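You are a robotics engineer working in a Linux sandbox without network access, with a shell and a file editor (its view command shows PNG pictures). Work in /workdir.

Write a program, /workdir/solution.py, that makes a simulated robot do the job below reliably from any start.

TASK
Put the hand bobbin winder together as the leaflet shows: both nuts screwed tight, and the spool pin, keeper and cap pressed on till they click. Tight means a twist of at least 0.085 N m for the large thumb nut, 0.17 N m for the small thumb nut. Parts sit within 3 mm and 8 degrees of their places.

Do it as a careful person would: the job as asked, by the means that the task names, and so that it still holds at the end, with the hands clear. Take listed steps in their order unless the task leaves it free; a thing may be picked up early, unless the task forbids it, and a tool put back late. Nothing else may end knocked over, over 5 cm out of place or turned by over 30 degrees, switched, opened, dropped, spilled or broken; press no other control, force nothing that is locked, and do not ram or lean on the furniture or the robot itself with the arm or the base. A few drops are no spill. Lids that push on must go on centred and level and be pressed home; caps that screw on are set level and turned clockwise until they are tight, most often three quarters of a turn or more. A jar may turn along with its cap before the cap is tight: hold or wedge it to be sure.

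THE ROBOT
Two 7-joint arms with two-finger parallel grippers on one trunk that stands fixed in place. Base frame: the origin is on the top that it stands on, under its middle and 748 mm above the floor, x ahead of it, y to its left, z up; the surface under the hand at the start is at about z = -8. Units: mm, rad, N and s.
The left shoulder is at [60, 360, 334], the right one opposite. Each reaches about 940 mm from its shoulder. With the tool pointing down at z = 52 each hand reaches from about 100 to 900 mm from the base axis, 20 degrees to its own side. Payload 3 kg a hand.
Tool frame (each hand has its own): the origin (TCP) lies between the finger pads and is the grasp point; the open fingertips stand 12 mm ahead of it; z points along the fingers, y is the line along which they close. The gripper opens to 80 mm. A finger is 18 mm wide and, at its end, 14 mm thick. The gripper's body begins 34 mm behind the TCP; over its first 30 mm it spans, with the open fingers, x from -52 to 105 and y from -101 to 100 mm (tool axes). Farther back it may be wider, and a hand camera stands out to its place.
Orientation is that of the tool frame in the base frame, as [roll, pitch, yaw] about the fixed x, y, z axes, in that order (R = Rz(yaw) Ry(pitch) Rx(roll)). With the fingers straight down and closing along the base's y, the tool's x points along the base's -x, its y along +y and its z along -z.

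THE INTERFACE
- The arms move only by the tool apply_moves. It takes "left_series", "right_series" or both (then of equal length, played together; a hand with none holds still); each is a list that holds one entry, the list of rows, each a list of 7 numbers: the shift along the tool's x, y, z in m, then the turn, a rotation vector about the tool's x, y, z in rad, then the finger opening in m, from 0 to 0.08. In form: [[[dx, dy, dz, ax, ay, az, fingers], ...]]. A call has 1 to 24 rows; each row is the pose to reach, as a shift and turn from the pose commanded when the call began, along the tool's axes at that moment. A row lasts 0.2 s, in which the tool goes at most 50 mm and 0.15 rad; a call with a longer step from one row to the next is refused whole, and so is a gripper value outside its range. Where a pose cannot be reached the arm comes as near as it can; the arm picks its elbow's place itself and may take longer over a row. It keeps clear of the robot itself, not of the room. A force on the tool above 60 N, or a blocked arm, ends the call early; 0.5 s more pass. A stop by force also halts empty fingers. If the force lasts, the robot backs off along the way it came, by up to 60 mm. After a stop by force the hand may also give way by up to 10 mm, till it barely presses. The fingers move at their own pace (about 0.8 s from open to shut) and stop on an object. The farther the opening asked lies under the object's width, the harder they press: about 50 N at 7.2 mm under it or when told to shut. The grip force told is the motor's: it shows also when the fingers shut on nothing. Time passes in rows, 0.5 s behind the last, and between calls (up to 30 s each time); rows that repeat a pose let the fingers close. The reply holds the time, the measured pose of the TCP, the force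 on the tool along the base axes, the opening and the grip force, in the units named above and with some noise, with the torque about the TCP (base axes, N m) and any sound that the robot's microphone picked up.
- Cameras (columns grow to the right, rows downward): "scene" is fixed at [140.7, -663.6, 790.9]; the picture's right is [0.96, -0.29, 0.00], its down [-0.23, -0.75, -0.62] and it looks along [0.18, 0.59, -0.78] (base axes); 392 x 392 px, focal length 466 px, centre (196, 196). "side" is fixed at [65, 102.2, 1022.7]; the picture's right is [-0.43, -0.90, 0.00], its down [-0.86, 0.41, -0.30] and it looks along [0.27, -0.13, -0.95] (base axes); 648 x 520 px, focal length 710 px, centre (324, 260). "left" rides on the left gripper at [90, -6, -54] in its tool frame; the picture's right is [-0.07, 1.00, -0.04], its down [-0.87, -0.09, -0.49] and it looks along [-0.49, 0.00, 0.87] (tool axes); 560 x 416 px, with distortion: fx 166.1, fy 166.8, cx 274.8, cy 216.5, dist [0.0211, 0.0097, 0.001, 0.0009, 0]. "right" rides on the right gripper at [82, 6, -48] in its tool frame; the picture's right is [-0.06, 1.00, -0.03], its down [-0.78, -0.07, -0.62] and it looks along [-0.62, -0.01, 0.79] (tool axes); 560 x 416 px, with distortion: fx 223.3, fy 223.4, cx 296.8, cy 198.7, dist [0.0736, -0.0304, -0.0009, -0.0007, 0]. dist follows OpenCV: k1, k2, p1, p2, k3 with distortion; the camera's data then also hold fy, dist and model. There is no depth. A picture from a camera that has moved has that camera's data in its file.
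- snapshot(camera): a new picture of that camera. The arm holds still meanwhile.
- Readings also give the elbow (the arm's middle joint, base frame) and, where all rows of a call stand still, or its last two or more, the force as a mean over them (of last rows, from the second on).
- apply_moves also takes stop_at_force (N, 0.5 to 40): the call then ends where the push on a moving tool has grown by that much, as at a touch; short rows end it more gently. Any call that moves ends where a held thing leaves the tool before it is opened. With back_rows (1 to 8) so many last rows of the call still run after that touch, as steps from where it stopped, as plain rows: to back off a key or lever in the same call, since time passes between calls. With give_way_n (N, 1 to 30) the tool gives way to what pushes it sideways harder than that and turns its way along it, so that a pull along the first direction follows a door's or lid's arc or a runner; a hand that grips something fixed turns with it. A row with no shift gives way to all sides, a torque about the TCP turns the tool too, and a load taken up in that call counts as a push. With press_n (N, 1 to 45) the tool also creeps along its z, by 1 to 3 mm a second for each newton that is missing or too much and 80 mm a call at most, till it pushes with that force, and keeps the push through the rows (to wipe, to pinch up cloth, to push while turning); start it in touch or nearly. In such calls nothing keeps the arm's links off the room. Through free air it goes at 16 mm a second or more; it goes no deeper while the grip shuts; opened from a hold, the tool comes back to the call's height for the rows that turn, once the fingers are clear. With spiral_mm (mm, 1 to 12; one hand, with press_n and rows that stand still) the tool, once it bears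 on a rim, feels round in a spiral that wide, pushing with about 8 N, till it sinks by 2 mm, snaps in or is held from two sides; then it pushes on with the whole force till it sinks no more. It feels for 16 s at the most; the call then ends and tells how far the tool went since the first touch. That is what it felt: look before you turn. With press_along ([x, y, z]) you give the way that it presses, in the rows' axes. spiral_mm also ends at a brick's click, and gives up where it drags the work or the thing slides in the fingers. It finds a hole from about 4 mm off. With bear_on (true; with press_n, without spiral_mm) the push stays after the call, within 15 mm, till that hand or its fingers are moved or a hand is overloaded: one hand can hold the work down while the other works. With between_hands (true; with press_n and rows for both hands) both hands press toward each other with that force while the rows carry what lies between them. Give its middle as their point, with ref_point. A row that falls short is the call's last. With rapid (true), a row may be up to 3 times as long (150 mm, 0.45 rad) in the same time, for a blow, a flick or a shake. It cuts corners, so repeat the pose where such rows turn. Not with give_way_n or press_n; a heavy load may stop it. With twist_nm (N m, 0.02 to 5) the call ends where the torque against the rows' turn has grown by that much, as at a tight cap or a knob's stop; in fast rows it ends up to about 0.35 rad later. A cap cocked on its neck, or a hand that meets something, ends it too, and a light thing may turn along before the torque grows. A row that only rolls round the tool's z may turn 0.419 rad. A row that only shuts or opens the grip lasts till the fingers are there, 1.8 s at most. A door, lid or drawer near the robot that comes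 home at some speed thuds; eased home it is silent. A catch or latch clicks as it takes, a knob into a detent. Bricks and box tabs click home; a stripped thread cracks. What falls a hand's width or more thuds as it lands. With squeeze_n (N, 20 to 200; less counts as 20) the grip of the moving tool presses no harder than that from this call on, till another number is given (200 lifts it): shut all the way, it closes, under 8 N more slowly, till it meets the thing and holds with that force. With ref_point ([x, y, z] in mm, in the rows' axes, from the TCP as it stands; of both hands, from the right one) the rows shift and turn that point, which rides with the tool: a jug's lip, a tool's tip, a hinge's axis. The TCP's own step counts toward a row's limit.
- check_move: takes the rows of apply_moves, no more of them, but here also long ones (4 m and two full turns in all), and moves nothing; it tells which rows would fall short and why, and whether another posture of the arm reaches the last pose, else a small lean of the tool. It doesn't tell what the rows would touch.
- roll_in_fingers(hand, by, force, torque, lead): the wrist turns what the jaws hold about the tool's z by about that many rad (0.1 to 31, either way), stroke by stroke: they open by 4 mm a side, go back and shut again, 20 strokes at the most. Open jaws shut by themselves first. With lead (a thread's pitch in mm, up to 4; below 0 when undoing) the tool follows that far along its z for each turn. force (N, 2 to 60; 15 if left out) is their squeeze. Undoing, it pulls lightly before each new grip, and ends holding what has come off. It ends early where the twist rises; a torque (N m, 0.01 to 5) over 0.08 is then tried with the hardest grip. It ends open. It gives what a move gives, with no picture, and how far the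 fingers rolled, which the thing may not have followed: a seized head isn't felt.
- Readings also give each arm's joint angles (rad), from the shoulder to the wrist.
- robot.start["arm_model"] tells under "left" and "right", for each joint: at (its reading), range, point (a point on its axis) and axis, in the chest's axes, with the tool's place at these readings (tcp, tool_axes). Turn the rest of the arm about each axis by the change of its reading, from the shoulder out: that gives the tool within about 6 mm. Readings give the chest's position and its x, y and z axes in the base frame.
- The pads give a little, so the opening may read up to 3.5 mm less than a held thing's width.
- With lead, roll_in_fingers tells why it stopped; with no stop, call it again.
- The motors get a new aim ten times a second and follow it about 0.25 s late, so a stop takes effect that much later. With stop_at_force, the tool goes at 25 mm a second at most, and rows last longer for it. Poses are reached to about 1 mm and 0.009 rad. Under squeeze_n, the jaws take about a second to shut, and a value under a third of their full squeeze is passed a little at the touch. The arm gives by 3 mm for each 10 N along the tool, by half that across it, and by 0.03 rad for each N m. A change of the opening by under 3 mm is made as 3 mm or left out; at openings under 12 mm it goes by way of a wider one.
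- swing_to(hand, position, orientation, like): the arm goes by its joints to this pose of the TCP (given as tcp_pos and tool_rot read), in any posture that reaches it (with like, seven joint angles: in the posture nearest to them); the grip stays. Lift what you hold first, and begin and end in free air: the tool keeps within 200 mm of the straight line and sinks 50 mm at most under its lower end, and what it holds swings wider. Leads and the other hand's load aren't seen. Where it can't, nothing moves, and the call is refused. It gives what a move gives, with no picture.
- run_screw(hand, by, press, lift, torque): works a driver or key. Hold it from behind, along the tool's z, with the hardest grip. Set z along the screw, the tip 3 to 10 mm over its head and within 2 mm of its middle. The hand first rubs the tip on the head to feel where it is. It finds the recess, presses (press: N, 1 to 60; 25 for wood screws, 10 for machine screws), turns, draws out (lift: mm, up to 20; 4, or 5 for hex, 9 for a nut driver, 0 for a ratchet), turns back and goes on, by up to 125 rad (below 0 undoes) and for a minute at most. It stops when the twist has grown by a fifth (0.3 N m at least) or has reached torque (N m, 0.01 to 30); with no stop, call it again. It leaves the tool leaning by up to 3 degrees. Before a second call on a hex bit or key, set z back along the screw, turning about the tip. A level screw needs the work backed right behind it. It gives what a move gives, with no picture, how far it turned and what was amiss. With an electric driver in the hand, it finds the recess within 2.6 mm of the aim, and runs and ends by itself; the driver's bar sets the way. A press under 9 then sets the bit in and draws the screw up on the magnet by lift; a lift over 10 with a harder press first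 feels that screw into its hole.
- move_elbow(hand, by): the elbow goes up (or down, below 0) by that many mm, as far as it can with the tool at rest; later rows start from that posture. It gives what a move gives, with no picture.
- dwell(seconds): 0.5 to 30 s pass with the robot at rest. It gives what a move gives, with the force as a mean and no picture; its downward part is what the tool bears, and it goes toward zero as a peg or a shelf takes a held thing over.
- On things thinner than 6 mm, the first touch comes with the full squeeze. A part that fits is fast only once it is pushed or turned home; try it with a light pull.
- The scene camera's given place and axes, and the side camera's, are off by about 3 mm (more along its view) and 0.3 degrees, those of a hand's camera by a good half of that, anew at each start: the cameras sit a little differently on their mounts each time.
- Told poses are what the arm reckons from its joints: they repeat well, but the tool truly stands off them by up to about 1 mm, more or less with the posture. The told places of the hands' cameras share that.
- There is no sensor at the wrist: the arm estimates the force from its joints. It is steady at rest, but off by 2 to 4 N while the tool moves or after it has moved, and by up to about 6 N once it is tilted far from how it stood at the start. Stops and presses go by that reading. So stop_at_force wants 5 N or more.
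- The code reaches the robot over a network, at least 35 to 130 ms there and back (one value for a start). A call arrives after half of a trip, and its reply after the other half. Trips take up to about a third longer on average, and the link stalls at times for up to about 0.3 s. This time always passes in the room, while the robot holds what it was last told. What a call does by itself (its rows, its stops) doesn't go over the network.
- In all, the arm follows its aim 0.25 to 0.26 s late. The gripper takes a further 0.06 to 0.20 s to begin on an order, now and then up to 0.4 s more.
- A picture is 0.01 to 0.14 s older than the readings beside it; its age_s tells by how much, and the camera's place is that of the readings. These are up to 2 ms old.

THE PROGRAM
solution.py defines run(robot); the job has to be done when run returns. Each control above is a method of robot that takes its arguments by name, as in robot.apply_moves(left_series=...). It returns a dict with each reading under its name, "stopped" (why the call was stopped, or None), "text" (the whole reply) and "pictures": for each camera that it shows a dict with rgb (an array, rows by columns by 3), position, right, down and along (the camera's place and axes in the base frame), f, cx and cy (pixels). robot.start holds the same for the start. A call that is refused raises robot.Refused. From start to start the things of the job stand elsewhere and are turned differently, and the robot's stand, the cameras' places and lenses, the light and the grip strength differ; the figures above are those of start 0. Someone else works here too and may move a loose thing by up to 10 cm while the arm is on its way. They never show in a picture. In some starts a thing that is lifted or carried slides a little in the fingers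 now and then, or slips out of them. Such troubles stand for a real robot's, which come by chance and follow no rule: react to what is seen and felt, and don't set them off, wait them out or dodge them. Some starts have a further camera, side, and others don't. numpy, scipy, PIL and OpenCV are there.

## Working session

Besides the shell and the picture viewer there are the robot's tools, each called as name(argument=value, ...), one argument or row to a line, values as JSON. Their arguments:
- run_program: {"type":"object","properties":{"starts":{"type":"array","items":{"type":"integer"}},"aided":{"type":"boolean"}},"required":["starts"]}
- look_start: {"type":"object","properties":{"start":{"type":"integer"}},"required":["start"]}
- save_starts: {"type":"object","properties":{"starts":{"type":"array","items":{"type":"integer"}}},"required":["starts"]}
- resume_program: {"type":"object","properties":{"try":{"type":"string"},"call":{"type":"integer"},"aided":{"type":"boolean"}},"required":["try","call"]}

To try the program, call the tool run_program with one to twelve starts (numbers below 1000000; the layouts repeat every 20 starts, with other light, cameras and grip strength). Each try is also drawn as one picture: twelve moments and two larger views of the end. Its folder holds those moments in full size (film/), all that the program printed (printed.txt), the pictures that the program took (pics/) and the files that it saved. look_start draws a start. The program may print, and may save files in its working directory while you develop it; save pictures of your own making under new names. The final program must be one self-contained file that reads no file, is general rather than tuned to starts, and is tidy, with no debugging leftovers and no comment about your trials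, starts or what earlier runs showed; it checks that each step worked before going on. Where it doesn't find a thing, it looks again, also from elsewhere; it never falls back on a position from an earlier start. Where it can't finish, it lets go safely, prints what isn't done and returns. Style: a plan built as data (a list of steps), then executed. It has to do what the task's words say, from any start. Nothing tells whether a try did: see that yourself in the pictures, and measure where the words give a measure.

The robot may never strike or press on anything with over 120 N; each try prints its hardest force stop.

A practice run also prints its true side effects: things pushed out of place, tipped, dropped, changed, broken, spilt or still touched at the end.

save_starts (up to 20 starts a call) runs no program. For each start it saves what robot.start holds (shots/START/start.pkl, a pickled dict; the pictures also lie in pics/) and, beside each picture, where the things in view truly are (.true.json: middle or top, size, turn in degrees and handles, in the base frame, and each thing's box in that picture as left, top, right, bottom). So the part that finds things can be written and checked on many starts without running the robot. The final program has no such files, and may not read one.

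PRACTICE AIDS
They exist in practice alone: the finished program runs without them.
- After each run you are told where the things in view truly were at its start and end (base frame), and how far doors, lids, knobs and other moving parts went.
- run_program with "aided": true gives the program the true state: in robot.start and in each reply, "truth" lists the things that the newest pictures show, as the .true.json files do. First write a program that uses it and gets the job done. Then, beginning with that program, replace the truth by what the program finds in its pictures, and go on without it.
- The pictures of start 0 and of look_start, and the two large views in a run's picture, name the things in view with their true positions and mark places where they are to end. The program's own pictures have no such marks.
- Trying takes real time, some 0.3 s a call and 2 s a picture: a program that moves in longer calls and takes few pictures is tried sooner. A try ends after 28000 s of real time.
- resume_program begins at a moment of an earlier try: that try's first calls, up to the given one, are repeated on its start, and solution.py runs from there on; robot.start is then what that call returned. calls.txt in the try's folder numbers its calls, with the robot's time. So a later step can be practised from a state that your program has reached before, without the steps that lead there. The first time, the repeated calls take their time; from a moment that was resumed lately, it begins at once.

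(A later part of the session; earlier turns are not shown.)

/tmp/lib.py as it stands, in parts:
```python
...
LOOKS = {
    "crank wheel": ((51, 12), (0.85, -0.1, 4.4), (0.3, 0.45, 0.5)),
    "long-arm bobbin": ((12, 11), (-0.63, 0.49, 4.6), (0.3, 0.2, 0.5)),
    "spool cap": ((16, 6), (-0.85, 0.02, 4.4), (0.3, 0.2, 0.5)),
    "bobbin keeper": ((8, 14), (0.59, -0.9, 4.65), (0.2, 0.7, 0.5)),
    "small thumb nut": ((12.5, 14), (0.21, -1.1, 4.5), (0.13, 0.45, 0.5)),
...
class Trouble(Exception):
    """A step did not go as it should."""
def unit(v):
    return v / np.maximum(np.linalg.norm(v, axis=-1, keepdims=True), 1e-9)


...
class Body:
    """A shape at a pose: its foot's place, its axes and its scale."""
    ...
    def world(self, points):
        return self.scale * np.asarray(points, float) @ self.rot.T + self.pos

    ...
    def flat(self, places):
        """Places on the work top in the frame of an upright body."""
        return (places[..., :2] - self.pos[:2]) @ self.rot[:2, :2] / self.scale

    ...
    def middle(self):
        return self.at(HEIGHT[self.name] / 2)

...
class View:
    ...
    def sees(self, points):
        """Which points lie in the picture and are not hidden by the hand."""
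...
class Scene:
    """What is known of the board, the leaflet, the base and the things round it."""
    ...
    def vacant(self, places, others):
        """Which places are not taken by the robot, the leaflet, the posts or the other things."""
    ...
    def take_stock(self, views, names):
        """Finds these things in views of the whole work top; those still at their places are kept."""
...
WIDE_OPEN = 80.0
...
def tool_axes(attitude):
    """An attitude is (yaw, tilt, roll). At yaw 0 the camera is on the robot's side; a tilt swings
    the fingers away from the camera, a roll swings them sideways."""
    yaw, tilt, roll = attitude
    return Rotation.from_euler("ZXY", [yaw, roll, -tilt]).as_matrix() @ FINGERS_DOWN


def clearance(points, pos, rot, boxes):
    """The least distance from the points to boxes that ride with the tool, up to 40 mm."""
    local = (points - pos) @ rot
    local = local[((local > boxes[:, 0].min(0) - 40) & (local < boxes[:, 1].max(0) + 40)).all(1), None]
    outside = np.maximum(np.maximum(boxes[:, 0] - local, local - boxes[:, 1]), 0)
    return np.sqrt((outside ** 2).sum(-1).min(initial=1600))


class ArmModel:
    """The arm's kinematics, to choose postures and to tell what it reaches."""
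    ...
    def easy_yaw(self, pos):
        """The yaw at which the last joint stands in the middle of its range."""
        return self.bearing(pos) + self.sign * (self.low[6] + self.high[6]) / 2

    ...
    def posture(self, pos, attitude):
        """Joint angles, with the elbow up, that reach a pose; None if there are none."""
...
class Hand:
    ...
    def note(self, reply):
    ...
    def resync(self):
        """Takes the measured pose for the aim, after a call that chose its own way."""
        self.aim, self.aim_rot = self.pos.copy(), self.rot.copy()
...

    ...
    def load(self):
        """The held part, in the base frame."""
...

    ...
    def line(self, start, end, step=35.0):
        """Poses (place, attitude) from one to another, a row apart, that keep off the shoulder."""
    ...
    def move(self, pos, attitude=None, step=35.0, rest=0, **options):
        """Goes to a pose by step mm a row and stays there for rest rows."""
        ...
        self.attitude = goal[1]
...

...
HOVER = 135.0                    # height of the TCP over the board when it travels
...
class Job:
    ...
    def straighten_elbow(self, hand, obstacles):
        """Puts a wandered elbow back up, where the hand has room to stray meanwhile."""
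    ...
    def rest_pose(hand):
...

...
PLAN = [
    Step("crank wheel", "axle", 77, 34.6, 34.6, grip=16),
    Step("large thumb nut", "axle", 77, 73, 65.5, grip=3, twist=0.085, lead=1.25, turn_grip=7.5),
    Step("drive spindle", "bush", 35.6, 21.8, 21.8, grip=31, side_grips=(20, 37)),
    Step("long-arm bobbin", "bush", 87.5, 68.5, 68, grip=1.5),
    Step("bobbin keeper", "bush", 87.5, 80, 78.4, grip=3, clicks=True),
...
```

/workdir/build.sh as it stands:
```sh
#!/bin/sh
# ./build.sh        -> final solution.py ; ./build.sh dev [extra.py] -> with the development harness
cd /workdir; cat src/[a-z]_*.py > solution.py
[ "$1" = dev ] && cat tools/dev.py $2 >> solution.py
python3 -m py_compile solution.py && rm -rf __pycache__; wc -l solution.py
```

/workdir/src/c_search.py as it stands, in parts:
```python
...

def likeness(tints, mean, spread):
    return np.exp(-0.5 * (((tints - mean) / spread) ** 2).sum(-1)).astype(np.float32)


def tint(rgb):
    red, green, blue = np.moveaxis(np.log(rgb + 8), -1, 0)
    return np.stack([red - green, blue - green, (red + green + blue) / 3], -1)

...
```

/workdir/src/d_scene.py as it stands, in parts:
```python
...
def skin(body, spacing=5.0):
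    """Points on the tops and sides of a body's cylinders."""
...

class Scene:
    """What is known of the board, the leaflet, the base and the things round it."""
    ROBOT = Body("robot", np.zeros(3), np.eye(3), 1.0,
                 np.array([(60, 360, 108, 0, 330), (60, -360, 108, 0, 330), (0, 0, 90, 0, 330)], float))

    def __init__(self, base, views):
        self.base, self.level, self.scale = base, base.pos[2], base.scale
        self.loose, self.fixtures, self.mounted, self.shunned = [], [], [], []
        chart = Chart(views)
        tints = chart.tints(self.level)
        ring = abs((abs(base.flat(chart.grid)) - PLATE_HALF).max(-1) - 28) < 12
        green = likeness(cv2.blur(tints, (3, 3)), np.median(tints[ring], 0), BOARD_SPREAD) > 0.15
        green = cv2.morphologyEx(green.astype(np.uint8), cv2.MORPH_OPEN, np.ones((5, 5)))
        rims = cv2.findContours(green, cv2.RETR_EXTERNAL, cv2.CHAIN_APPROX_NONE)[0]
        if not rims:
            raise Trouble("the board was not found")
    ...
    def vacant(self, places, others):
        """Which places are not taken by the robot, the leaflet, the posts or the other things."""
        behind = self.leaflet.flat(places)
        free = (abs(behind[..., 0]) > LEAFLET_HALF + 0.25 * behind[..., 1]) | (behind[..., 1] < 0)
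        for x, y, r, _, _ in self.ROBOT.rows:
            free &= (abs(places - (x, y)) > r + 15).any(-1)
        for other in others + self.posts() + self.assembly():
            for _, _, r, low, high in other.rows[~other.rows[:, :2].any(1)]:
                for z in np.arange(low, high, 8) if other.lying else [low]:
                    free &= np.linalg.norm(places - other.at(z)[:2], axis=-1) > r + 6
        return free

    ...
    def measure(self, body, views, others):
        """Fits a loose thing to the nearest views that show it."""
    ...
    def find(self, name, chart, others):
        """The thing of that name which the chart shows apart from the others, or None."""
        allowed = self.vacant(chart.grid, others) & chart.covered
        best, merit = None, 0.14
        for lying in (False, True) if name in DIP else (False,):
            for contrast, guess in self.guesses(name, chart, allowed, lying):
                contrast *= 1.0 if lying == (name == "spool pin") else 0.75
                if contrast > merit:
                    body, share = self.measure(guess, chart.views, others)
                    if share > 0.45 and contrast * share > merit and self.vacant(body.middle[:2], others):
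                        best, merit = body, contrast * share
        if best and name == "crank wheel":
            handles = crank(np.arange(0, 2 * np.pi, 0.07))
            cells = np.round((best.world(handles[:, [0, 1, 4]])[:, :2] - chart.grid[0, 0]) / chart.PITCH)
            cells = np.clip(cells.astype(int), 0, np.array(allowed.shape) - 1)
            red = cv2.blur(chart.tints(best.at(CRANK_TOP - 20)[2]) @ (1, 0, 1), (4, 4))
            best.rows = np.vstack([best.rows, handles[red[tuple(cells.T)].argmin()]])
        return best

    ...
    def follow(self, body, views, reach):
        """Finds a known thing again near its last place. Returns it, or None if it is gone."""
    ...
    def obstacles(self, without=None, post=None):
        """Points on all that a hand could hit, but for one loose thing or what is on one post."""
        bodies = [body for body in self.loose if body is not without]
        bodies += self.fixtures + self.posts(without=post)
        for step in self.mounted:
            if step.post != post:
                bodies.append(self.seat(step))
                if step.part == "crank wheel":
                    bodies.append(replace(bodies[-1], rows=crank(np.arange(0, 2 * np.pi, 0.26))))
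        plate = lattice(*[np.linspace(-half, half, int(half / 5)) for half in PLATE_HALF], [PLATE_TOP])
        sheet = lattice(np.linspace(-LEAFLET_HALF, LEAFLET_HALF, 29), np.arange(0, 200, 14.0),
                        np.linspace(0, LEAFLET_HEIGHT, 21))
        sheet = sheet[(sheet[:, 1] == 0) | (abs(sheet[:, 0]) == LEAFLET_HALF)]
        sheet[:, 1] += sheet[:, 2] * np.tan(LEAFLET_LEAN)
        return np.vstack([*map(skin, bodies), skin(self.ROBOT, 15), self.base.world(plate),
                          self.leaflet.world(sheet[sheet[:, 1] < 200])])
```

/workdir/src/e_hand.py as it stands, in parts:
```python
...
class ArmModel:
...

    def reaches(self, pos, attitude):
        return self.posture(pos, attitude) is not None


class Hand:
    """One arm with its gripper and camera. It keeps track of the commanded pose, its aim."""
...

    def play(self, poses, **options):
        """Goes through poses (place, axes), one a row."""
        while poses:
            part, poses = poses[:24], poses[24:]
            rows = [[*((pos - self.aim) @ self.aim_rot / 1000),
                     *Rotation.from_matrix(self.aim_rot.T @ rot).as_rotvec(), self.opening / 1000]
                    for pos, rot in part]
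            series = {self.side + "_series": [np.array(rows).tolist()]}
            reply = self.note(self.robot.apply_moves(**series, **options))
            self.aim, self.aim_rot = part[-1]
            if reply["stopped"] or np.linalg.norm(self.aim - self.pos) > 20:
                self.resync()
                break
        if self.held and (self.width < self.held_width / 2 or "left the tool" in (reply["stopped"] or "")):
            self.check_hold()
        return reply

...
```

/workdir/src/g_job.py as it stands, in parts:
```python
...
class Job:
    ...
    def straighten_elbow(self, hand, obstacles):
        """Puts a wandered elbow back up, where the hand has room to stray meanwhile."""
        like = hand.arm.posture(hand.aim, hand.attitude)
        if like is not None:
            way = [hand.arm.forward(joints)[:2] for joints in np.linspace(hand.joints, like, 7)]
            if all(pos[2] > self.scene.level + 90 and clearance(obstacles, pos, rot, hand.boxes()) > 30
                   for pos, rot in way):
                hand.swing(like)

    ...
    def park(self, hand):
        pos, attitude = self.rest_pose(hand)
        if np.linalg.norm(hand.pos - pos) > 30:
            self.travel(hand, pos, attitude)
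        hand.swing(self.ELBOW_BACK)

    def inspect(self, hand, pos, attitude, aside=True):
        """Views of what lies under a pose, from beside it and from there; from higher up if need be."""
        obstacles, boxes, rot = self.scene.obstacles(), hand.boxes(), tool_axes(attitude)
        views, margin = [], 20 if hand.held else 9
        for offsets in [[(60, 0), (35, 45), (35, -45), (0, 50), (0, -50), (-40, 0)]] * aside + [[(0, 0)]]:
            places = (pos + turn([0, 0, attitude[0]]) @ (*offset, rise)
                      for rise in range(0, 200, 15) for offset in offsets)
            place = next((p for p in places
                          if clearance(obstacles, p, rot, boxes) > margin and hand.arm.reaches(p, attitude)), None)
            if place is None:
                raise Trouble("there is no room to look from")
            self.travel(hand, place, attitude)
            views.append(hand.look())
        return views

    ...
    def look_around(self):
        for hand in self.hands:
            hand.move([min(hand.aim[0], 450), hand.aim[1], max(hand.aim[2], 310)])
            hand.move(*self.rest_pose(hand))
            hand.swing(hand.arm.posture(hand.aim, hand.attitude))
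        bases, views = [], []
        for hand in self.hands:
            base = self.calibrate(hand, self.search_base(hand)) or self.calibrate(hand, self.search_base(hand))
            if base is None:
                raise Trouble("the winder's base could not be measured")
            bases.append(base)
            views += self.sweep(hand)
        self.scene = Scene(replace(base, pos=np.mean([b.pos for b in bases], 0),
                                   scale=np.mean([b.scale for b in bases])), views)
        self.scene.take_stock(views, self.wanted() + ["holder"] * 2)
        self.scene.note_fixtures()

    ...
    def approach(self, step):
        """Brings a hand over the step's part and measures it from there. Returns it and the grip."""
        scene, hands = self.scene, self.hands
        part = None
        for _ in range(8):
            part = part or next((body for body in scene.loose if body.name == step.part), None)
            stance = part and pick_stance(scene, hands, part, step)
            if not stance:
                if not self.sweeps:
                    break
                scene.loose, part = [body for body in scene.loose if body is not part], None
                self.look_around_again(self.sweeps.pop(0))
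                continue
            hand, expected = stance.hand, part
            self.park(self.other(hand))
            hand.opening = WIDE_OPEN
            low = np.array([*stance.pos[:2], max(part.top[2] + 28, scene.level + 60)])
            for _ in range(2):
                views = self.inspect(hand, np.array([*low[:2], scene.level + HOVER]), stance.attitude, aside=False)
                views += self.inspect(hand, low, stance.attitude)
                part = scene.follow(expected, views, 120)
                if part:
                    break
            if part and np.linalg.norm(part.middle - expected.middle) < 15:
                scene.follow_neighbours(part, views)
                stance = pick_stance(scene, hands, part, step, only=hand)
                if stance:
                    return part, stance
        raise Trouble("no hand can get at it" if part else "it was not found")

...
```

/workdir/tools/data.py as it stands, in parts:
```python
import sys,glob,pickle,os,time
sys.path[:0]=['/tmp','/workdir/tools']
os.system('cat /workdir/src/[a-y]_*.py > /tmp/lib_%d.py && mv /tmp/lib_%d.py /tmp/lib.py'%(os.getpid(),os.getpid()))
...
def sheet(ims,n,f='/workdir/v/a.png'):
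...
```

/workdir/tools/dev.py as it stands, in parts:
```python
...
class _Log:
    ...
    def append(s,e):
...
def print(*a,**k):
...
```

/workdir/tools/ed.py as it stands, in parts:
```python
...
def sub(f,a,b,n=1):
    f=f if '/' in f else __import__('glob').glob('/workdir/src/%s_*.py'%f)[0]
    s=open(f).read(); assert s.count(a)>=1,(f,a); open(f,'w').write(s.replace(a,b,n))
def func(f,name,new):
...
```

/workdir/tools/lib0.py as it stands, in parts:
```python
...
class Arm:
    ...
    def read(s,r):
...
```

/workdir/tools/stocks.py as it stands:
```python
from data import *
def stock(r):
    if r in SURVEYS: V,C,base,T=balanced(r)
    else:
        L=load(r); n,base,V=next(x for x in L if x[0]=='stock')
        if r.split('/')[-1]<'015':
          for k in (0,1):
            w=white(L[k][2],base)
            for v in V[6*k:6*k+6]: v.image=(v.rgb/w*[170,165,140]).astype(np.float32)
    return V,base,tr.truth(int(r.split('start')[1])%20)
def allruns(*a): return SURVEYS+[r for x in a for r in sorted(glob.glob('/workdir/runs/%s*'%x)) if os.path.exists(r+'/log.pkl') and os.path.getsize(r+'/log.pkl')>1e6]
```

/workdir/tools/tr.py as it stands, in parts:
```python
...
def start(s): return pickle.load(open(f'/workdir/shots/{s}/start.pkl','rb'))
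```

View /workdir/v/a.png

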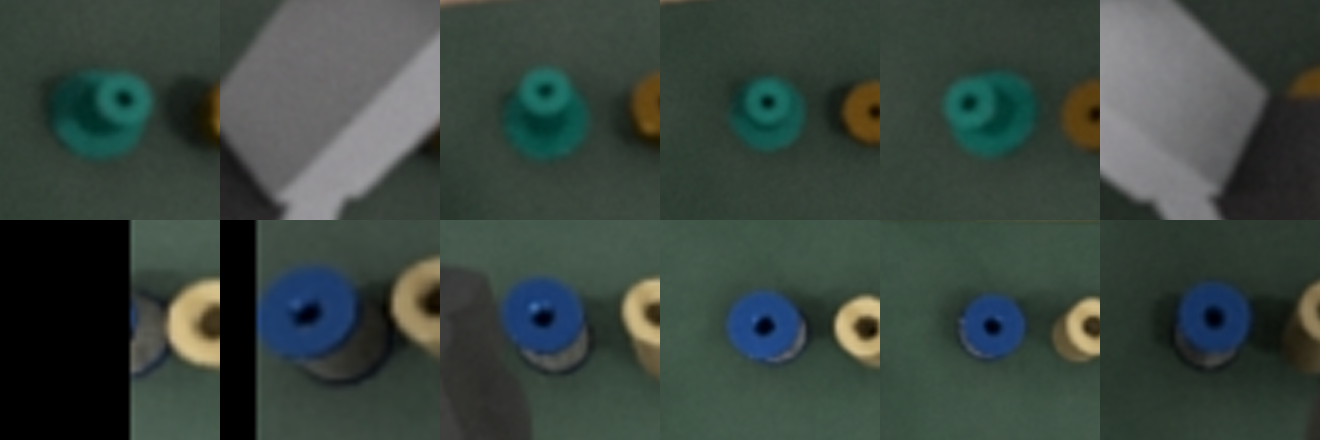

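```bash
cd /workdir && python3 - <<'E'
import sys
sys.path.insert(0,'/workdir/tools'); from ed import *
func('c','likeness','''
def likeness(tints, mean, spread):
    """From 0 to 1. It counts little if a strong colour comes out stronger still."""
    off = (tints - mean) / spread
    off = np.where((np.abs(mean) > (0.4, 0.4, np.inf)) & (off * mean > 0), off / 4, off)
    return np.exp(-0.5 * (off ** 2).sum(-1)).astype(np.float32)
''')
sub('d','''        allowed = self.vacant(chart.grid, others) & chart.covered
        best, merit = None, 0.14
''','''        taken = others if name == "tension disc" else others + self.fixtures
        allowed = self.vacant(chart.grid, taken) & chart.covered
        best, merit = None, 0.04
''')
sub('d','''                    if share > 0.45 and contrast * share > merit and self.vacant(body.middle[:2], others):
''','''                    plain = share > 0.72 or share > 0.45 and contrast * share > 0.14
                    if plain and contrast * share > merit and self.vacant(body.middle[:2], taken):
''')
E
cat > tools/reg.py <<'E'
from stocks import *
from multiprocessing import Pool
names=[s.part for s in PLAN]+['holder']*2
def one(r):
    V,base,T=stock(r)
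    C={}; g0=Scene.guesses
    def g(s,name,*a):
        for c,b in g0(s,name,*a):
            if any(x['name']==name and np.linalg.norm((x['centre']-b.middle)[:2])<12 for x in T): C[name]=max(C.get(name,0),c)
            yield c,b
    Scene.guesses=g
    t=time.time(); sc=Scene(base,V); sc.take_stock(V,names); out=[]; Scene.guesses=g0
    for b in sc.loose:
        if b.name!='holder':
            e=min(np.linalg.norm((x['centre']-b.middle)[:2]) for x in T if x['name']==b.name)
            if e>3 or b.lying!=(b.name=='spool pin'): out.append((b.name,round(e),bool(b.lying)))
    lf=[x for x in T if 'leaflet' in x['name']][0]
    return r[-11:],len(sc.loose),out,set(names)-{b.name for b in sc.loose} or '',sc.leaflet.flat(np.array(lf['centre'])).round(),round(time.time()-t),' '.join('%2d'%(100*C.get(n,0)) for n in list(LOOKS)[:-1])
print(list(LOOKS))
with Pool(2) as p:
    for x in p.imap(one,[r for r in allruns(*sys.argv[1:]) if any(r.split('/')[-1].startswith(a) for a in sys.argv[1:])]): print(*x,flush=True)
E
timeout 570 ./py 013 015 024 < tools/reg.py
```

```text
['crank wheel', 'long-arm bobbin', 'spool cap', 'bobbin keeper', 'small thumb nut', 'large spool', 'tension disc', 'large thumb nut', 'spool pin', 'drive spindle', 'tension spring', 'holder']
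013_start21 14 []  [ 1. 98.] 22 74 68 58 65 82 70 82 70 46 63 74
013_start26 14 []  [ 1. 98.] 26 81 73 61 84 49 45 79 73 41 69 63
013_start31 14 []  [-2. 96.] 24 70 65 57 81 81 74 82 72 48 61 63
015_start41 14 []  [-1. 96.] 23 74 77 70 72 73 76 77 67 38 71 69
015_start43 14 []  [-1. 97.] 22 64 44 69 64 80 39 78 72 46 82 61
015_start44 14 []  [-1. 96.] 25 77 70 66 76 77 61 84 44 49 64 54
015_start45 14 []  [-1. 96.] 23 82 72 65 82 66 71 79 72 52 70 68
015_start48 14 []  [ 1. 96.] 20 73 71 65 64 63 79 84 72 45 82 62
015_start49 14 []  [-2. 97.] 19 79 61 55 85 59 43 57 74 46 62 66
015_start51 14 []  [-0. 96.] 18 84 63 57 81 57 63 79 73 50 72 64
024_start53 14 []  [-1. 94.] 20 64 69 48 71 67 76 81 73 60 64 59
024_start55 14 []  [-2. 97.] 18 52 66 53 86 48 77 77 38 59 60 55
024_start57 14 []  [-2. 96.] 19 76 76 64 65 51 73 72 70 46 69 56
024_start58 14 []  [-1. 97.] 16 59 53 55 78 80 55 73 61 46 79 64
024_start59 14 []  [-2. 98.] 15 67 76 60 81 58 75 72 62 53 65 64
```

```bash
cd /workdir && W=170; ./dv 024_start52 "STEP long" | sed '/STEP bobbin keeper/q' | grep -v swing_to | cut -c1-170 | head -12; echo; ./dv 024_start69 "STEP spool pin" | sed '/STEP large spool/q' | cut -c1-170 | head -24; echo;  ./dv 024_start55 "STEP spool pin" | sed '/STEP large spool/q' | cut -c1-170 | head -22; echo; ./dv 024_start56 "STEP tension disc" | head -12 | cut -c1-170
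```

```text
 477 #215 STEP long-arm bobbin
 499 #228 follow 18 long-arm bobbin [313.71 409.02 13.39] [0.16 -0.28 0.38] ax [0. 0. 1.] q 0.56 TRUE-est [83.1 -7.7 -0.8] tilt 0
 499 #228 stance left [314.6 409.25 23.98] [0.6 -0.3 0. ] cost 3.7
 511 #233 left {'squeeze_n': 200.0} [314.5,409.1,23.4] F [-1.4,0.6,1.1] M 0.08 w 0.0 
 514 #235 PRINT long-arm bobbin: the fingers did not close on it
 540 #248 follow 19 long-arm bobbin [313.87 408.75 13.77] [83.32 -7.23 -0.3 ] ax [0. 0. 1.] q 0.79 TRUE-est [-0.2 -0.5 -0.5] tilt 0
 565 #260 follow 20 long-arm bobbin [397.19 401.52 13.47] [-0.51 -0.24 -0.41] ax [0. 0. 1.] q 0.82 TRUE-est [0.3 -0.3 -0.1] tilt 0
 565 #260 stance left [396.68 401.28 21.15] [-0.66 0. 0. ] cost 1.5
 578 #267 left {'squeeze_n': 200.0} [396.5,401.5,21.2] F [-1.7,-1.5,1.5] M 0.03 w 22.7 
 578 #267 held [-0.26 0. 13.48] tilt 0.001
 591 #276 fit 21 locate_base base d [-0.3 -1.55 -0.92] w [0. 0. 0.04] q 0.87 s 0.9618
 591 #276 sight_load 22 [0. 0. 0.]

1009 #436 STEP spool pin
1022 #443 PRINT spool pin: there is no room to look from
1036 #448 swing_to right [360.0,-619.8,290.3] F [-1.1,1.6,0.3] M 0.05 w 80.0 
1040 #450 swing_to right [359.8,-620.3,289.9] F [-0.1,0.5,0.9] M 0.22 w 80.0 
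1045 #451 swing_to right [360.1,-620.2,289.8] F [-0.6,0.3,0.3] M 0.1 w 80.0 
1059 #457 swing_to right [236.2,253.0,327.3] F [0.5,1.1,-0.9] M -0.17 w 80.0 
1063 #460 PRINT spool pin: there is no room to look from
1078 #465 swing_to right [359.9,-620.1,289.8] F [-1.2,1.8,0.5] M -0.04 w 80.0 
1082 #467 swing_to right [360.0,-620.3,289.5] F [-0.8,0.0,1.7] M 0.06 w 80.0 
1087 #468 swing_to right [360.2,-620.6,289.4] F [-1.5,1.8,1.2] M 0.07 w 80.0 
1105 #479 follow 50 spool pin [240.52 259.76 13.52] [1.31 -3.07 1.04] ax [0.69 0.7 -0.21] q 0.69 TRUE-est [0.2 0.3 0.4] tilt 102
1105 #479 stance right [221.85 234.93 24.95] [0.74 0. 0.24] cost 3.7
1118 #482 swing_to right [220.9,237.5,327.8] F [0.4,-0.8,-1.5] M -0.01 w 44.8 
1132 #489 right {'squeeze_n': 200.0} [222.2,235.0,24.7] F [0.2,-0.3,1.0] M -0.06 w 35.2 
1132 #489 held [17.27 0. 0.24] tilt 1.794
1143 #493 swing_to right [400.0,-317.0,327.8] F [-1.7,0.1,0.6] M -0.43 w 34.9 
1148 #495 swing_to left [360.0,620.7,289.8] F [1.0,-1.9,2.2] M 0.18 w 80.0 
1162 #504 fit 51 hand_over spool pin d [1.11 -3.41 3.92] w [11.1 3.85 3.33] q 0.81 TRUE-est [-0.6 0.8 -0.2] tilt 43
1198 #512 left {'squeeze_n': 200.0} [400.6,-269.0,220.7] F [0.8,-2.6,-1.1] M -0.02 w 5.8 
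1198 #512 held [8.66 0. 84.74] tilt 0.106
1244 #516 swing_to right [359.6,-620.0,290.3] F [0.3,0.4,0.9] M -0.08 w 55.0 
1248 #518 swing_to right [359.9,-620.3,290.3] F [-0.7,-0.3,1.0] M -0.06 w 55.0 
1254 #523 fit 52 locate_base base d [1.1 -0.27 0.78] w [0. 0. 0.43] q 0.88 s 0.9641
1254 #523 sight_load 53 [0. 0. 0.]

1151 #493 STEP spool pin
1157 #496 swing_to left [402.1,224.9,136.9] F [-0.3,-0.8,2.1] M 0.09 w 80.1 
1163 #502 follow 55 spool pin [425.73 240.75 13.73] [1.2 -2.74 0.27] ax [0.78 0.59 -0.22] q 0.69 TRUE-est [0.1 -0. 0. ] tilt 102
1163 #502 stance left [431.85 241.72 15.62] [0.65 0. 0. ] cost 1.3
1183 #509 left {'squeeze_n': 200.0} [432.2,242.0,15.8] F [-0.6,0.6,3.0] M 0.05 w 4.2 
1183 #509 held [51.61 -0. -8.16] tilt 1.789
1194 #512 swing_to right [360.5,-620.8,290.0] F [0.2,1.6,0.1] M 0.12 w 80.1 
1203 #515 swing_to right [400.3,94.2,249.1] F [1.5,0.4,-3.6] M 0.36 w 80.1 
1210 #522 fit 56 hand_over spool pin d [-0.04 -2. -0.01] w [-1.08 -0.06 -0.11] q 0.78 TRUE-est [0. 0.4 0. ] tilt 48
1218 #526 right {'squeeze_n': 200.0} [400.0,159.8,190.2] F [0.0,0.2,-3.6] M 0.08 w 5.2 
1218 #526 held [1.34 -0. 83.63] tilt 0.016
1221 #528 left [399.2,216.3,192.5] F [-0.1,-1.5,-0.2] M -0.22 w 24.1 left hand out of reach,approached as far as the arm can: row 3 (row 3: joint 5,6 at its end (1 is at 
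1225 #529 left [379.9,437.9,245.5] F [2.1,-1.1,0.6] M -0.04 w 24.1 left hand out of reach,approached as far as the arm can: row 12 (row 12: joint 5,6 at its end (1 is at 
1226 #530 left [379.3,442.0,245.7] F [0.9,-0.7,1.5] M -0.05 w 24.1 left hand out of reach,approached as far as the arm can: row 1 (row 1: joint 5,6 at its end (1 is at th
1226 #530 PRINT spool pin: the left arm fell short of its goal
1230 #533 left [379.1,446.6,245.5] F [1.3,0.0,1.5] M -0.11 w 24.1 left hand out of reach,approached as far as the arm can: row 1 (row 1: joint 1,5,6 at its end (1 is at t
1231 #534 left [378.5,450.5,245.2] F [0.4,-0.7,1.7] M -0.13 w 24.1 left hand out of reach,approached as far as the arm can: row 1 (row 1: joint 1,5,6 at its end (1 is at 
1238 #536 right [420.9,109.4,85.7] F [1.7,-0.4,0.9] M 0.3 w 5.2 stopped by force
1257 #540 swing_to right [360.0,-620.2,289.9] F [1.1,1.3,0.7] M 0.19 w 17.5 
1260 #541 swing_to right [360.2,-620.0,289.8] F [0.4,1.1,0.2] M 0.18 w 17.5 
1272 #542 left [404.2,233.7,173.7] F [-1.0,0.3,1.6] M 0.02 w 79.8 left hand out of reach,approached as far as the arm can: row 8 (row 8: joint 5,6,7 at its end (1 is at t
1278 #543 swing_to left [404.3,233.4,173.3] F [1.9,1.0,1.9] M 0.03 w 79.8 

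 704 #325 STEP tension disc
 712 #332 follow 38 tension disc [337.12 341.84 14.55] [0.02 0.06 -0.41] ax [0. 0. 1.] q 0.82 TRUE-est [-0.1 0.1 0.9] tilt 0
 712 #332 stance left [338. 340.92 25.02] [-0.85 -0.45 0. ] cost 4.4
 724 #338 left {'squeeze_n': 200.0} [337.7,341.1,24.7] F [-1.3,1.8,-0.2] M 0.01 w 31.9 
 724 #338 held [-4.72 0. 12.09] tilt -0.447
 734 #341 left [267.2,172.0,167.3] F [0.3,1.6,-0.4] M -0.2 w 31.9 left hand out of reach,approached as far as the arm can: row 18 (row 18: joint 2,4 at its end (1 is at t
 734 #342 left [265.4,168.5,165.2] F [0.1,2.7,-0.9] M -0.09 w 31.9 left hand out of reach,approached as far as the arm can: row 1 (row 1: joint 2,4 at its end (1 is at th
 734 #342 PRINT tension disc: the left arm fell short of its goal
 739 #345 left [296.9,107.6,208.3] F [0.5,1.7,-0.7] M -0.04 w 31.9 left hand out of reach,approached as far as the arm can: row 3 (row 3: the arm would meet the robot's b
 742 #346 swing_to left [296.9,107.6,208.5] F [0.6,0.8,0.1] M -0.03 w 31.9 
 750 #348 left [434.0,-162.3,14.9] F [1.9,1.1,2.1] M 0.01 w 31.9 stopped by force
 760 #352 swing_to left [359.7,620.2,289.8] F [0.3,0.8,2.7] M 0.05 w 44.0 
```

```bash
cd /workdir && grep -E "^(1221|1225)" runs/024_start55/dev.txt | cut -c100-600; grep -E "^ 734" runs/024_start56/dev.txt | cut -c100-500 | head -1; ./py <<'E'
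st=pickle.load(open('shots/17/start.pkl','rb'))
a=ArmModel(st,'left')
for y in (120,186,250,300):
  for t in (0.94,):
    att=(-np.pi/2,t,0); R=tool_axes(att)
    print(y,t,a.posture(np.array([400,y,170.]),att),a.posture(np.array([400,y,170.])-90*R[:,2],att), R[:,2])
for p in ([265,168,165],[286,118,130]):
  for y in (-2.5,-2,-1.5,-1,-.5,0): print(p,y,a.posture(np.array(p,float),(y,-.45,0)))
E
sed -n '/STEP spool pin/,/STEP large spool/p' runs/024_start58/dev.txt | grep -v swing_to | sed 's/apply_moves //; s/  */ /g' | cut -c1-220
```

```text
 out of reach, approached as far as the arm can: row 3 (row 3: joint 5, 6 at its end (1 is at the shoulder); short by 18.0 mm and 0.0 rad)
ut of reach, approached as far as the arm can: row 12 (row 12: joint 5, 6 at its end (1 is at the shoulder); short by 22.0 mm and 0.105 rad)
t of reach, approached as far as the arm can: row 18 (row 18: joint 2, 4 at its end (1 is at the shoulder); short by 9.0 mm and 0.105 rad)
120 0.94 [ 0.38 -0.06  0.    2.73  1.57  0.85 -2.54] [ 0.13 -0.28  0.    2.8   1.26  1.   -2.38] [ 0.   -0.81 -0.59]
186 0.94 [ 0.17 -0.1   0.    2.78  1.39  0.94 -2.56] [-0.09 -0.28  0.    2.8   1.1   1.12 -2.43] [ 0.   -0.81 -0.59]
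250 0.94 [-0.04 -0.11  0.    2.78  1.22  1.04 -2.59] [-0.3  -0.24  0.    2.74  0.96  1.23 -2.49] [ 0.   -0.81 -0.59]
300 0.94 [-0.21 -0.09  0.    2.76  1.08  1.11 -2.61] [-0.44 -0.18  0.    2.68  0.86  1.31 -2.54] [ 0.   -0.81 -0.59]
[265, 168, 165] -2.5 None
[265, 168, 165] -2 [ 0.93 -0.37  0.    2.93 -0.52  0.87 -0.67]
[265, 168, 165] -1.5 [ 0.89 -0.28  0.    2.84 -0.31  0.99 -0.39]
[265, 168, 165] -1 [ 0.8  -0.24  0.    2.78 -0.1   1.04 -0.13]
[265, 168, 165] -0.5 [ 0.7  -0.24  0.    2.78  0.1   1.04  0.13]
[265, 168, 165] 0 [ 0.62 -0.28  0.    2.84  0.31  0.98  0.4 ]
[286, 118, 130] -2.5 [ 0.92 -0.16  0.    2.87 -0.87  0.61 -0.81]
[286, 118, 130] -2 [ 0.95 -0.09  0.    2.77 -0.56  0.78 -0.58]
[286, 118, 130] -1.5 [ 0.92 -0.03  0.    2.68 -0.31  0.9  -0.34]
[286, 118, 130] -1 [ 0.85 -0.    0.    2.64 -0.08  0.95 -0.09]
[286, 118, 130] -0.5 [ 0.77 -0.01  0.    2.64  0.14  0.94  0.16]
[286, 118, 130] 0 [ 0.71 -0.05  0.    2.7   0.38  0.87  0.4 ]
1114 #483 STEP spool pin
1139 #496 follow 58 spool pin [479.81 426.89 13.51] GONE
1147 #502 follow 59 spool pin [479.81 426.89 13.51] GONE
1203 #538 stock 60 3 of 3 [('pool cap', 311, -290, 14), ('ge spool', 505, 154, 36), ('pool pin', 494, 430, 14, 'L')]
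1223 #547 follow 61 spool pin [493.94 429.86 13.79] [ 0.35 0.24 -0.82] ax [ 0.16 -0.98 -0.08] q 0.64 TRUE-est [-0.3 -1.1 -1. ] tilt 94
1223 #547 stance left [493.12 437.2 18.58] [-1.41 0. 0. ] cost 1.3
1239 #554 left {'squeeze_n': 200.0} [493.2, 437.1, 18.2] F [1.2, -0.6, -1.3] M -0.05 w 4.5 
1239 #554 held [41.81 0. 1.48] tilt 1.647
1260 #566 fit 62 hand_over spool pin d [-0.05 -0.77 0.18] w [ 0.1 -6.29 5.74] q 0.54 TRUE-est [ 0.3 -0.4 0. ] tilt 49
1275 #571 right {'squeeze_n': 200.0} [401.8, 216.1, 202.4] F [-1.1, 1.4, 0.2] M -0.14 w 5.8 
1275 #571 held [-0.37 0. 87.87] tilt -0.004
1337 #578 right [388.3, 192.0, 178.9] F [0.1, 2.1, 0.3] M 0.05 w 0.0 heard: thud | stopped in row 4 (right hand): the held thing left the tool; the commanded pose is now the measured one
1340 #580 PRINT spool pin: it slipped out of the fingers
1371 #597 fit 63 locate_base base d [0.11 0.4 0.67] w [ 0. 0. -0.13] q 0.87 s 0.9948
1371 #597 fit 64 <genexpr> spool pin d [-0.24 1.63 -1.43] w [0. 0. 0.] q 0.14 TRUE-est [ -6.3 186.9 -56.6] tilt 102
1371 #597 fit 65 <genexpr> spool pin d [-0.15 1.09 0.83] w [0. 0. 0.] q 0.09 TRUE-est [ -6.4 187.5 -61.8] tilt 102
1371 #597 fit 66 <genexpr> spool pin d [-0.1 -0.26 1.93] w [0. 0. 0.] q 0.07 TRUE-est [ -6.5 188.8 -65.9] tilt 102
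1371 #597 fit 67 <genexpr> spool pin d [ 0.03 -0.16 -0.7 ] w [0. 0. 0.] q 0.07 TRUE-est [ -6.6 188.7 -66.3] tilt 102
1371 #597 fit 68 <genexpr> spool pin d [ 0.17 -0.85 0.11] w [0. 0. 0.] q 0.05 TRUE-est [ -6.8 189.4 -70.1] tilt 102
1371 #597 fit 69 <genexpr> spool pin d [ 0.57 -1.3 1.6 ] w [0. 0. 0.] q 0.05 TRUE-est [ -7.1 189.8 -74.6] tilt 102
1400 #611 fit 70 locate_base base d [-0.43 -0.68 -0.95] w [0. 0. 0.09] q 0.91 s 0.9962
1400 #611 fit 71 <genexpr> spool pin d [0.17 0.44 5.52] w [0. 0. 0.] q 0.08 TRUE-est [ -6.3 188.6 -62.6] tilt 102
1400 #611 fit 72 <genexpr> spool pin d [0.16 0.55 4.14] w [0. 0. 0.] q 0.09 TRUE-est [ -6.3 188.5 -64.2] tilt 102
1400 #611 fit 73 <genexpr> spool pin d [0.57 0.82 0.55] w [0. 0. 0.] q 0.09 TRUE-est [ -6.7 188.2 -63.6] tilt 102
1400 #611 fit 74 <genexpr> spool pin d [-0.02 0.31 -0.14] w [0. 0. 0.] q 0.11 TRUE-est [ -6.1 188.8 -65.9] tilt 102
1400 #611 fit 75 <genexpr> spool pin d [-0.25 0.08 -2.18] w [0. 0. 0.] q 0.11 TRUE-est [ -5.9 189. -66.9] tilt 102
1400 #611 fit 76 <genexpr> spool pin d [-0.69 0.01 -4.24] w [0. 0. 0.] q 0.11 TRUE-est [ -5.4 189.1 -67.8] tilt 102
1470 #654 stock 77 3 of 3 [('pool cap', 311, -290, 14), ('ge spool', 505, 154, 36), ('pool pin', 379, 296, 19, 'L')]
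1489 #663 follow 78 spool pin [379.25 296.24 18.75] [ 0.14 -0.27 0.29] ax [-0.3 0.93 -0.21] q 0.58 TRUE-est [-0.4 0. -0. ] tilt 102
1489 #663 stance left [388.64 267. 28.72] [-1.26 0. 0. ] cost 2.6
1504 #670 left {'squeeze_n': 200.0} [388.5, 266.9, 28.9] F [2.4, -1.5, -0.4] M -0.17 w 36.5 
1504 #670 held [-17.46 0. -0.6 ] tilt -1.783
1527 #681 fit 79 hand_over spool pin d [ 0.77 1.01 -0.67] w [-1.43 7.58 -5.16] q 0.59 TRUE-est [-0.5 -1.9 -0. ] tilt 48
1538 #686 right {'squeeze_n': 200.0} [400.4, 200.5, 219.6] F [-0.1, 1.9, 1.7] M 0.04 w 5.8 
1538 #686 held [ 1.3 0. 87.28] tilt 0.015
1556 #696 fit 80 locate_base base d [-0.05 -0.09 -0.04] w [ 0. 0. -0.14] q 0.88 s 0.9971
1556 #696 sight_load 81 [0. 0. 0.]
1570 #702 right [385.6, 107.7, 123.9] F [0.9, 0.4, 4.0] M -0.06 w 5.8 stopped by force
1570 #703 INHAND true-kin (tool) [ 1.7 -0.5 -1.4] tilt 0 kin 0
1570 #703 sight_load 82 [0. 0. 0.]
1573 #704 right {'press_n': 12} [385.1, 106.7, 122.4] F [1.9, 1.8, 11.8] M -0.03 w 5.8 
1576 #705 right {'press_n': 12} [384.9, 107.2, 122.1] F [0.9, -0.1, 12.0] M -0.03 w 5.8 
1592 #706 lowered [-85.28 33.74 31.36] rest 27.5 [0.95 0.01 0. ]
1624 #707 right {'press_n': 10} [384.8, 106.4, 122.6] F [0.5, 0.9, 9.6] M -0.11 w 5.8 
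1626 #708 right {'press_n': 14} [385.1, 106.7, 121.7] F [-0.3, 0.3, 12.7] M -0.05 w 5.8 
1628 #709 right {'press_n': 18} [384.8, 107.0, 118.5] F [0.0, -0.5, 17.0] M -0.08 w 5.8 
1628 #709 off aim right [ 0.88 0.78 -4.9 ] [384.8 107. 118.5] [0.95 0.01 0. ] [ 1.51 0.45 -0.54 2.15 0.39 0.61 -0.25]
1630 #710 right {'press_n': 22} [384.9, 107.3, 118.2] F [-1.1, -1.6, 23.3] M -0.04 w 5.8 
1630 #710 off aim right [ 1.13 1.34 -5.2 ] [384.9 107.3 118.2] [0.95 0.01 0. ] [ 1.51 0.45 -0.53 2.15 0.39 0.61 -0.25]
1632 #711 right {'press_n': 26} [384.9, 107.3, 117.8] F [-0.1, -1.1, 24.9] M -0.13 w 5.8 
1632 #711 off aim right [ 1.33 1.75 -5.6 ] [384.9 107.3 117.8] [0.95 0.01 0. ] [ 1.51 0.45 -0.53 2.15 0.39 0.61 -0.25]
1634 #712 right {'press_n': 30} [385.5, 107.1, 117.3] F [-1.3, -0.1, 28.9] M -0.14 w 5.8 
1634 #712 off aim right [ 2.13 1.96 -6.1 ] [385.5 107.1 117.3] [0.95 0.01 0. ] [ 1.5 0.45 -0.53 2.15 0.4 0.61 -0.26]
1636 #713 right {'press_n': 34} [385.4, 107.5, 116.8] F [-1.0, -1.4, 35.2] M 0.01 w 5.8 
1636 #713 off aim right [ 2.54 2.67 -6.6 ] [385.4 107.5 116.8] [0.95 0.01 0. ] [ 1.5 0.45 -0.53 2.15 0.39 0.6 -0.25]
1638 #714 right {'press_n': 38} [385.7, 107.5, 112.6] F [-1.0, -0.6, 38.6] M -0.02 w 5.8 heard: snap
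1638 #714 off aim right [ 3.29 3.18 -10.8 ] [385.7 107.5 112.6] [0.95 0.01 0. ] [ 1.49 0.46 -0.52 2.15 0.4 0.59 -0.26]
1640 #715 pressed [-86.39 34.96 20.53] seat 22.2
1651 #723 fit 83 locate_base base d [-0.14 -0.09 -0.18] w [0. 0. 0.07] q 0.99 s 0.9977
1651 #723 fit 84 <genexpr> spool pin d [-0.11 -0.22 0.55] w [0. 0. 0.] q 0.81 TRUE-est [0.1 0.4 0.6] tilt 0
1651 #723 STEP large spool
```

```bash
cd /workdir && python3 - <<'E'
import sys,re,glob
sys.path.insert(0,'/workdir/tools'); from ed import *
# robot's own body: a matter of reach, not of collision
sub('d','''    ROBOT = Body("robot", np.zeros(3), np.eye(3), 1.0,
                 np.array([(60, 360, 108, 0, 330), (60, -360, 108, 0, 330), (0, 0, 90, 0, 330)], float))
''','')
sub('d','''class Scene:''','''ROBOT = Body("robot", np.zeros(3), np.eye(3), 1.0,
             np.array([(60, 360, 108, 0, 330), (60, -360, 108, 0, 330), (0, 0, 90, 0, 330)], float))
ROBOT_SKIN = skin(ROBOT, 15)


class Scene:''')
sub('d','self.ROBOT.rows','ROBOT.rows')
sub('d','''        return np.vstack([*map(skin, bodies), skin(self.ROBOT, 15), self.base.world(plate),
                          self.leaflet.world(sheet[sheet[:, 1] < 200])])''','''        return np.vstack([*map(skin, bodies), self.base.world(plate), self.leaflet.world(sheet[sheet[:, 1] < 200])])''')
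sub('e','''
    def reaches(self, pos, attitude):
        return self.posture(pos, attitude) is not None
''','')
sub('e','''    def play(self, poses''','''    def reaches(self, pos, attitude):
        return (clearance(ROBOT_SKIN, pos, tool_axes(attitude), self.boxes(WIDE_OPEN)) > 2
                and self.arm.posture(pos, attitude) is not None)

    def play(self, poses''')
for f in 'fg':
    p=glob.glob('src/%s_*.py'%f)[0]; s=open(p).read(); open(p,'w').write(s.replace('hand.arm.reaches','hand.reaches'))
func('e','swing','''
    def swing(self, pos, attitude, like=None):
        """Goes to a pose by the joints, to get a posture like that one or else the usual. The tool strays on the way."""
        like = self.arm.posture(pos, attitude) if like is None else like
        if like is not None and abs(like - self.joints).max() > 0.35:
            with suppress(self.robot.Refused):
                self.note(self.robot.swing_to(
                    hand=self.side, position=pos.tolist(), like=like.tolist(),
                    orientation=Rotation.from_matrix(tool_axes(attitude)).as_euler("xyz").tolist()))
                self.resync()
''')
sub('g','hand.swing(like)','hand.swing(hand.aim, hand.attitude)')
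sub('g','hand.swing(self.ELBOW_BACK)','hand.swing(pos, attitude, self.ELBOW_BACK)')
sub('g','hand.swing(hand.arm.posture(hand.aim, hand.attitude))','hand.swing(*self.rest_pose(hand))')
func('g','travel','''
    def unwind(self, hand):
        """Frees an arm whose joints are at their ends, high over the work."""
        out = hand.pos[:2] - hand.arm.shoulder
        pos = np.r_[hand.arm.shoulder + unit(out) * np.clip(np.linalg.norm(out), 380, 480), self.scene.level + 280]
        hand.resync()
        hand.move([*hand.pos[:2], pos[2]])
        hand.move(pos, (hand.arm.easy_yaw(pos), 0, 0))
        hand.swing(pos, (hand.arm.easy_yaw(pos), 0, 0))

    def way_to(self, hand, goal, obstacles):
        """The corners of the lowest way that is clear."""
        def gap(poses):
            return min(clearance(obstacles, pos, tool_axes(attitude), boxes) for pos, attitude in poses)

        ends, boxes = [(hand.aim, hand.attitude), goal], hand.boxes()
        if np.linalg.norm((goal[0] - hand.aim)[:2]) < 90 and gap(hand.line(*ends, 10)) >= np.clip(gap(ends) - 1, 4, 14):
            return [goal]
        ways = [[(np.array([*pos[:2], max(pos[2], self.scene.level + HOVER + extra)]), attitude) for pos, attitude in ends]
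                for extra in (0, 30, 60, 100, 140, 190)]
        return max(ways, key=lambda way: min(gap(hand.line(*way, 10)), 28 if hand.held else 14)) + [goal]

    def travel(self, hand, pos, attitude):
        obstacles, goal = self.scene.obstacles(), (np.array(pos, float), np.array(attitude, float))
        for _ in range(2):
            if np.linalg.norm(hand.aim - hand.pos) > 2:
                hand.resync()
            self.straighten_elbow(hand, obstacles)
            for place, turned in self.way_to(hand, goal, obstacles):
                if np.linalg.norm(place - hand.aim) + 100 * np.linalg.norm(turned - hand.attitude) > 0.5:
                    if hand.move(place, turned, rest=1)["stopped"]:
                        raise Trouble(f"the {hand.side} arm was stopped on its way")
                    if np.linalg.norm(hand.pos - place) > 10:
                        break
                    self.straighten_elbow(hand, obstacles)
            else:
                return
            self.unwind(hand)
        raise Trouble(f"the {hand.side} arm fell short of its goal")
''')
sub('g','''                part = scene.follow(expected, views, 120)
                if part:
                    break
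''','''                part = scene.follow(part or expected, views, 120)
                if part and (scene.measure(part, views[-1:], [])[1] > 0.3 or not views[-1].sees(part.middle)):
                    break
''')
E
grep -n "def follow" -A12 src/d_scene.py | head -14
```

```text
181:    def follow(self, body, views, reach):
182-        """Finds a known thing again near its last place. Returns it, or None if it is gone."""
183-        others = [other for other in self.loose if other is not body]
184-        found, share = self.measure_closely(body, views, others)
185-        if share < 0.55 or body.name == "crank wheel":
186-            reach += max(RADIUS[body.name], HEIGHT[body.name] / 2)
187-            chart = Chart(views, body.middle[:2] - reach, body.middle[:2] + reach)
188-            found = self.find(body.name, chart, others) or (found if share > 0.55 else None)
189-        self.loose = others + [found] * bool(found)
190-        return found
191-
192:    def follow_neighbours(self, part, views):
193-        """Updates the things round a part; one that the views don't show stays where it was."""
194-        for body in list(self.loose):
```

```bash
cd /workdir && ./build.sh dev && python3 -m pyflakes solution.py 2>/dev/null | head; rm -rf runs/00[1-8]*/pics runs/01*/pics runs/02[0-3]*/pics
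```

```text
1631 solution.py
```

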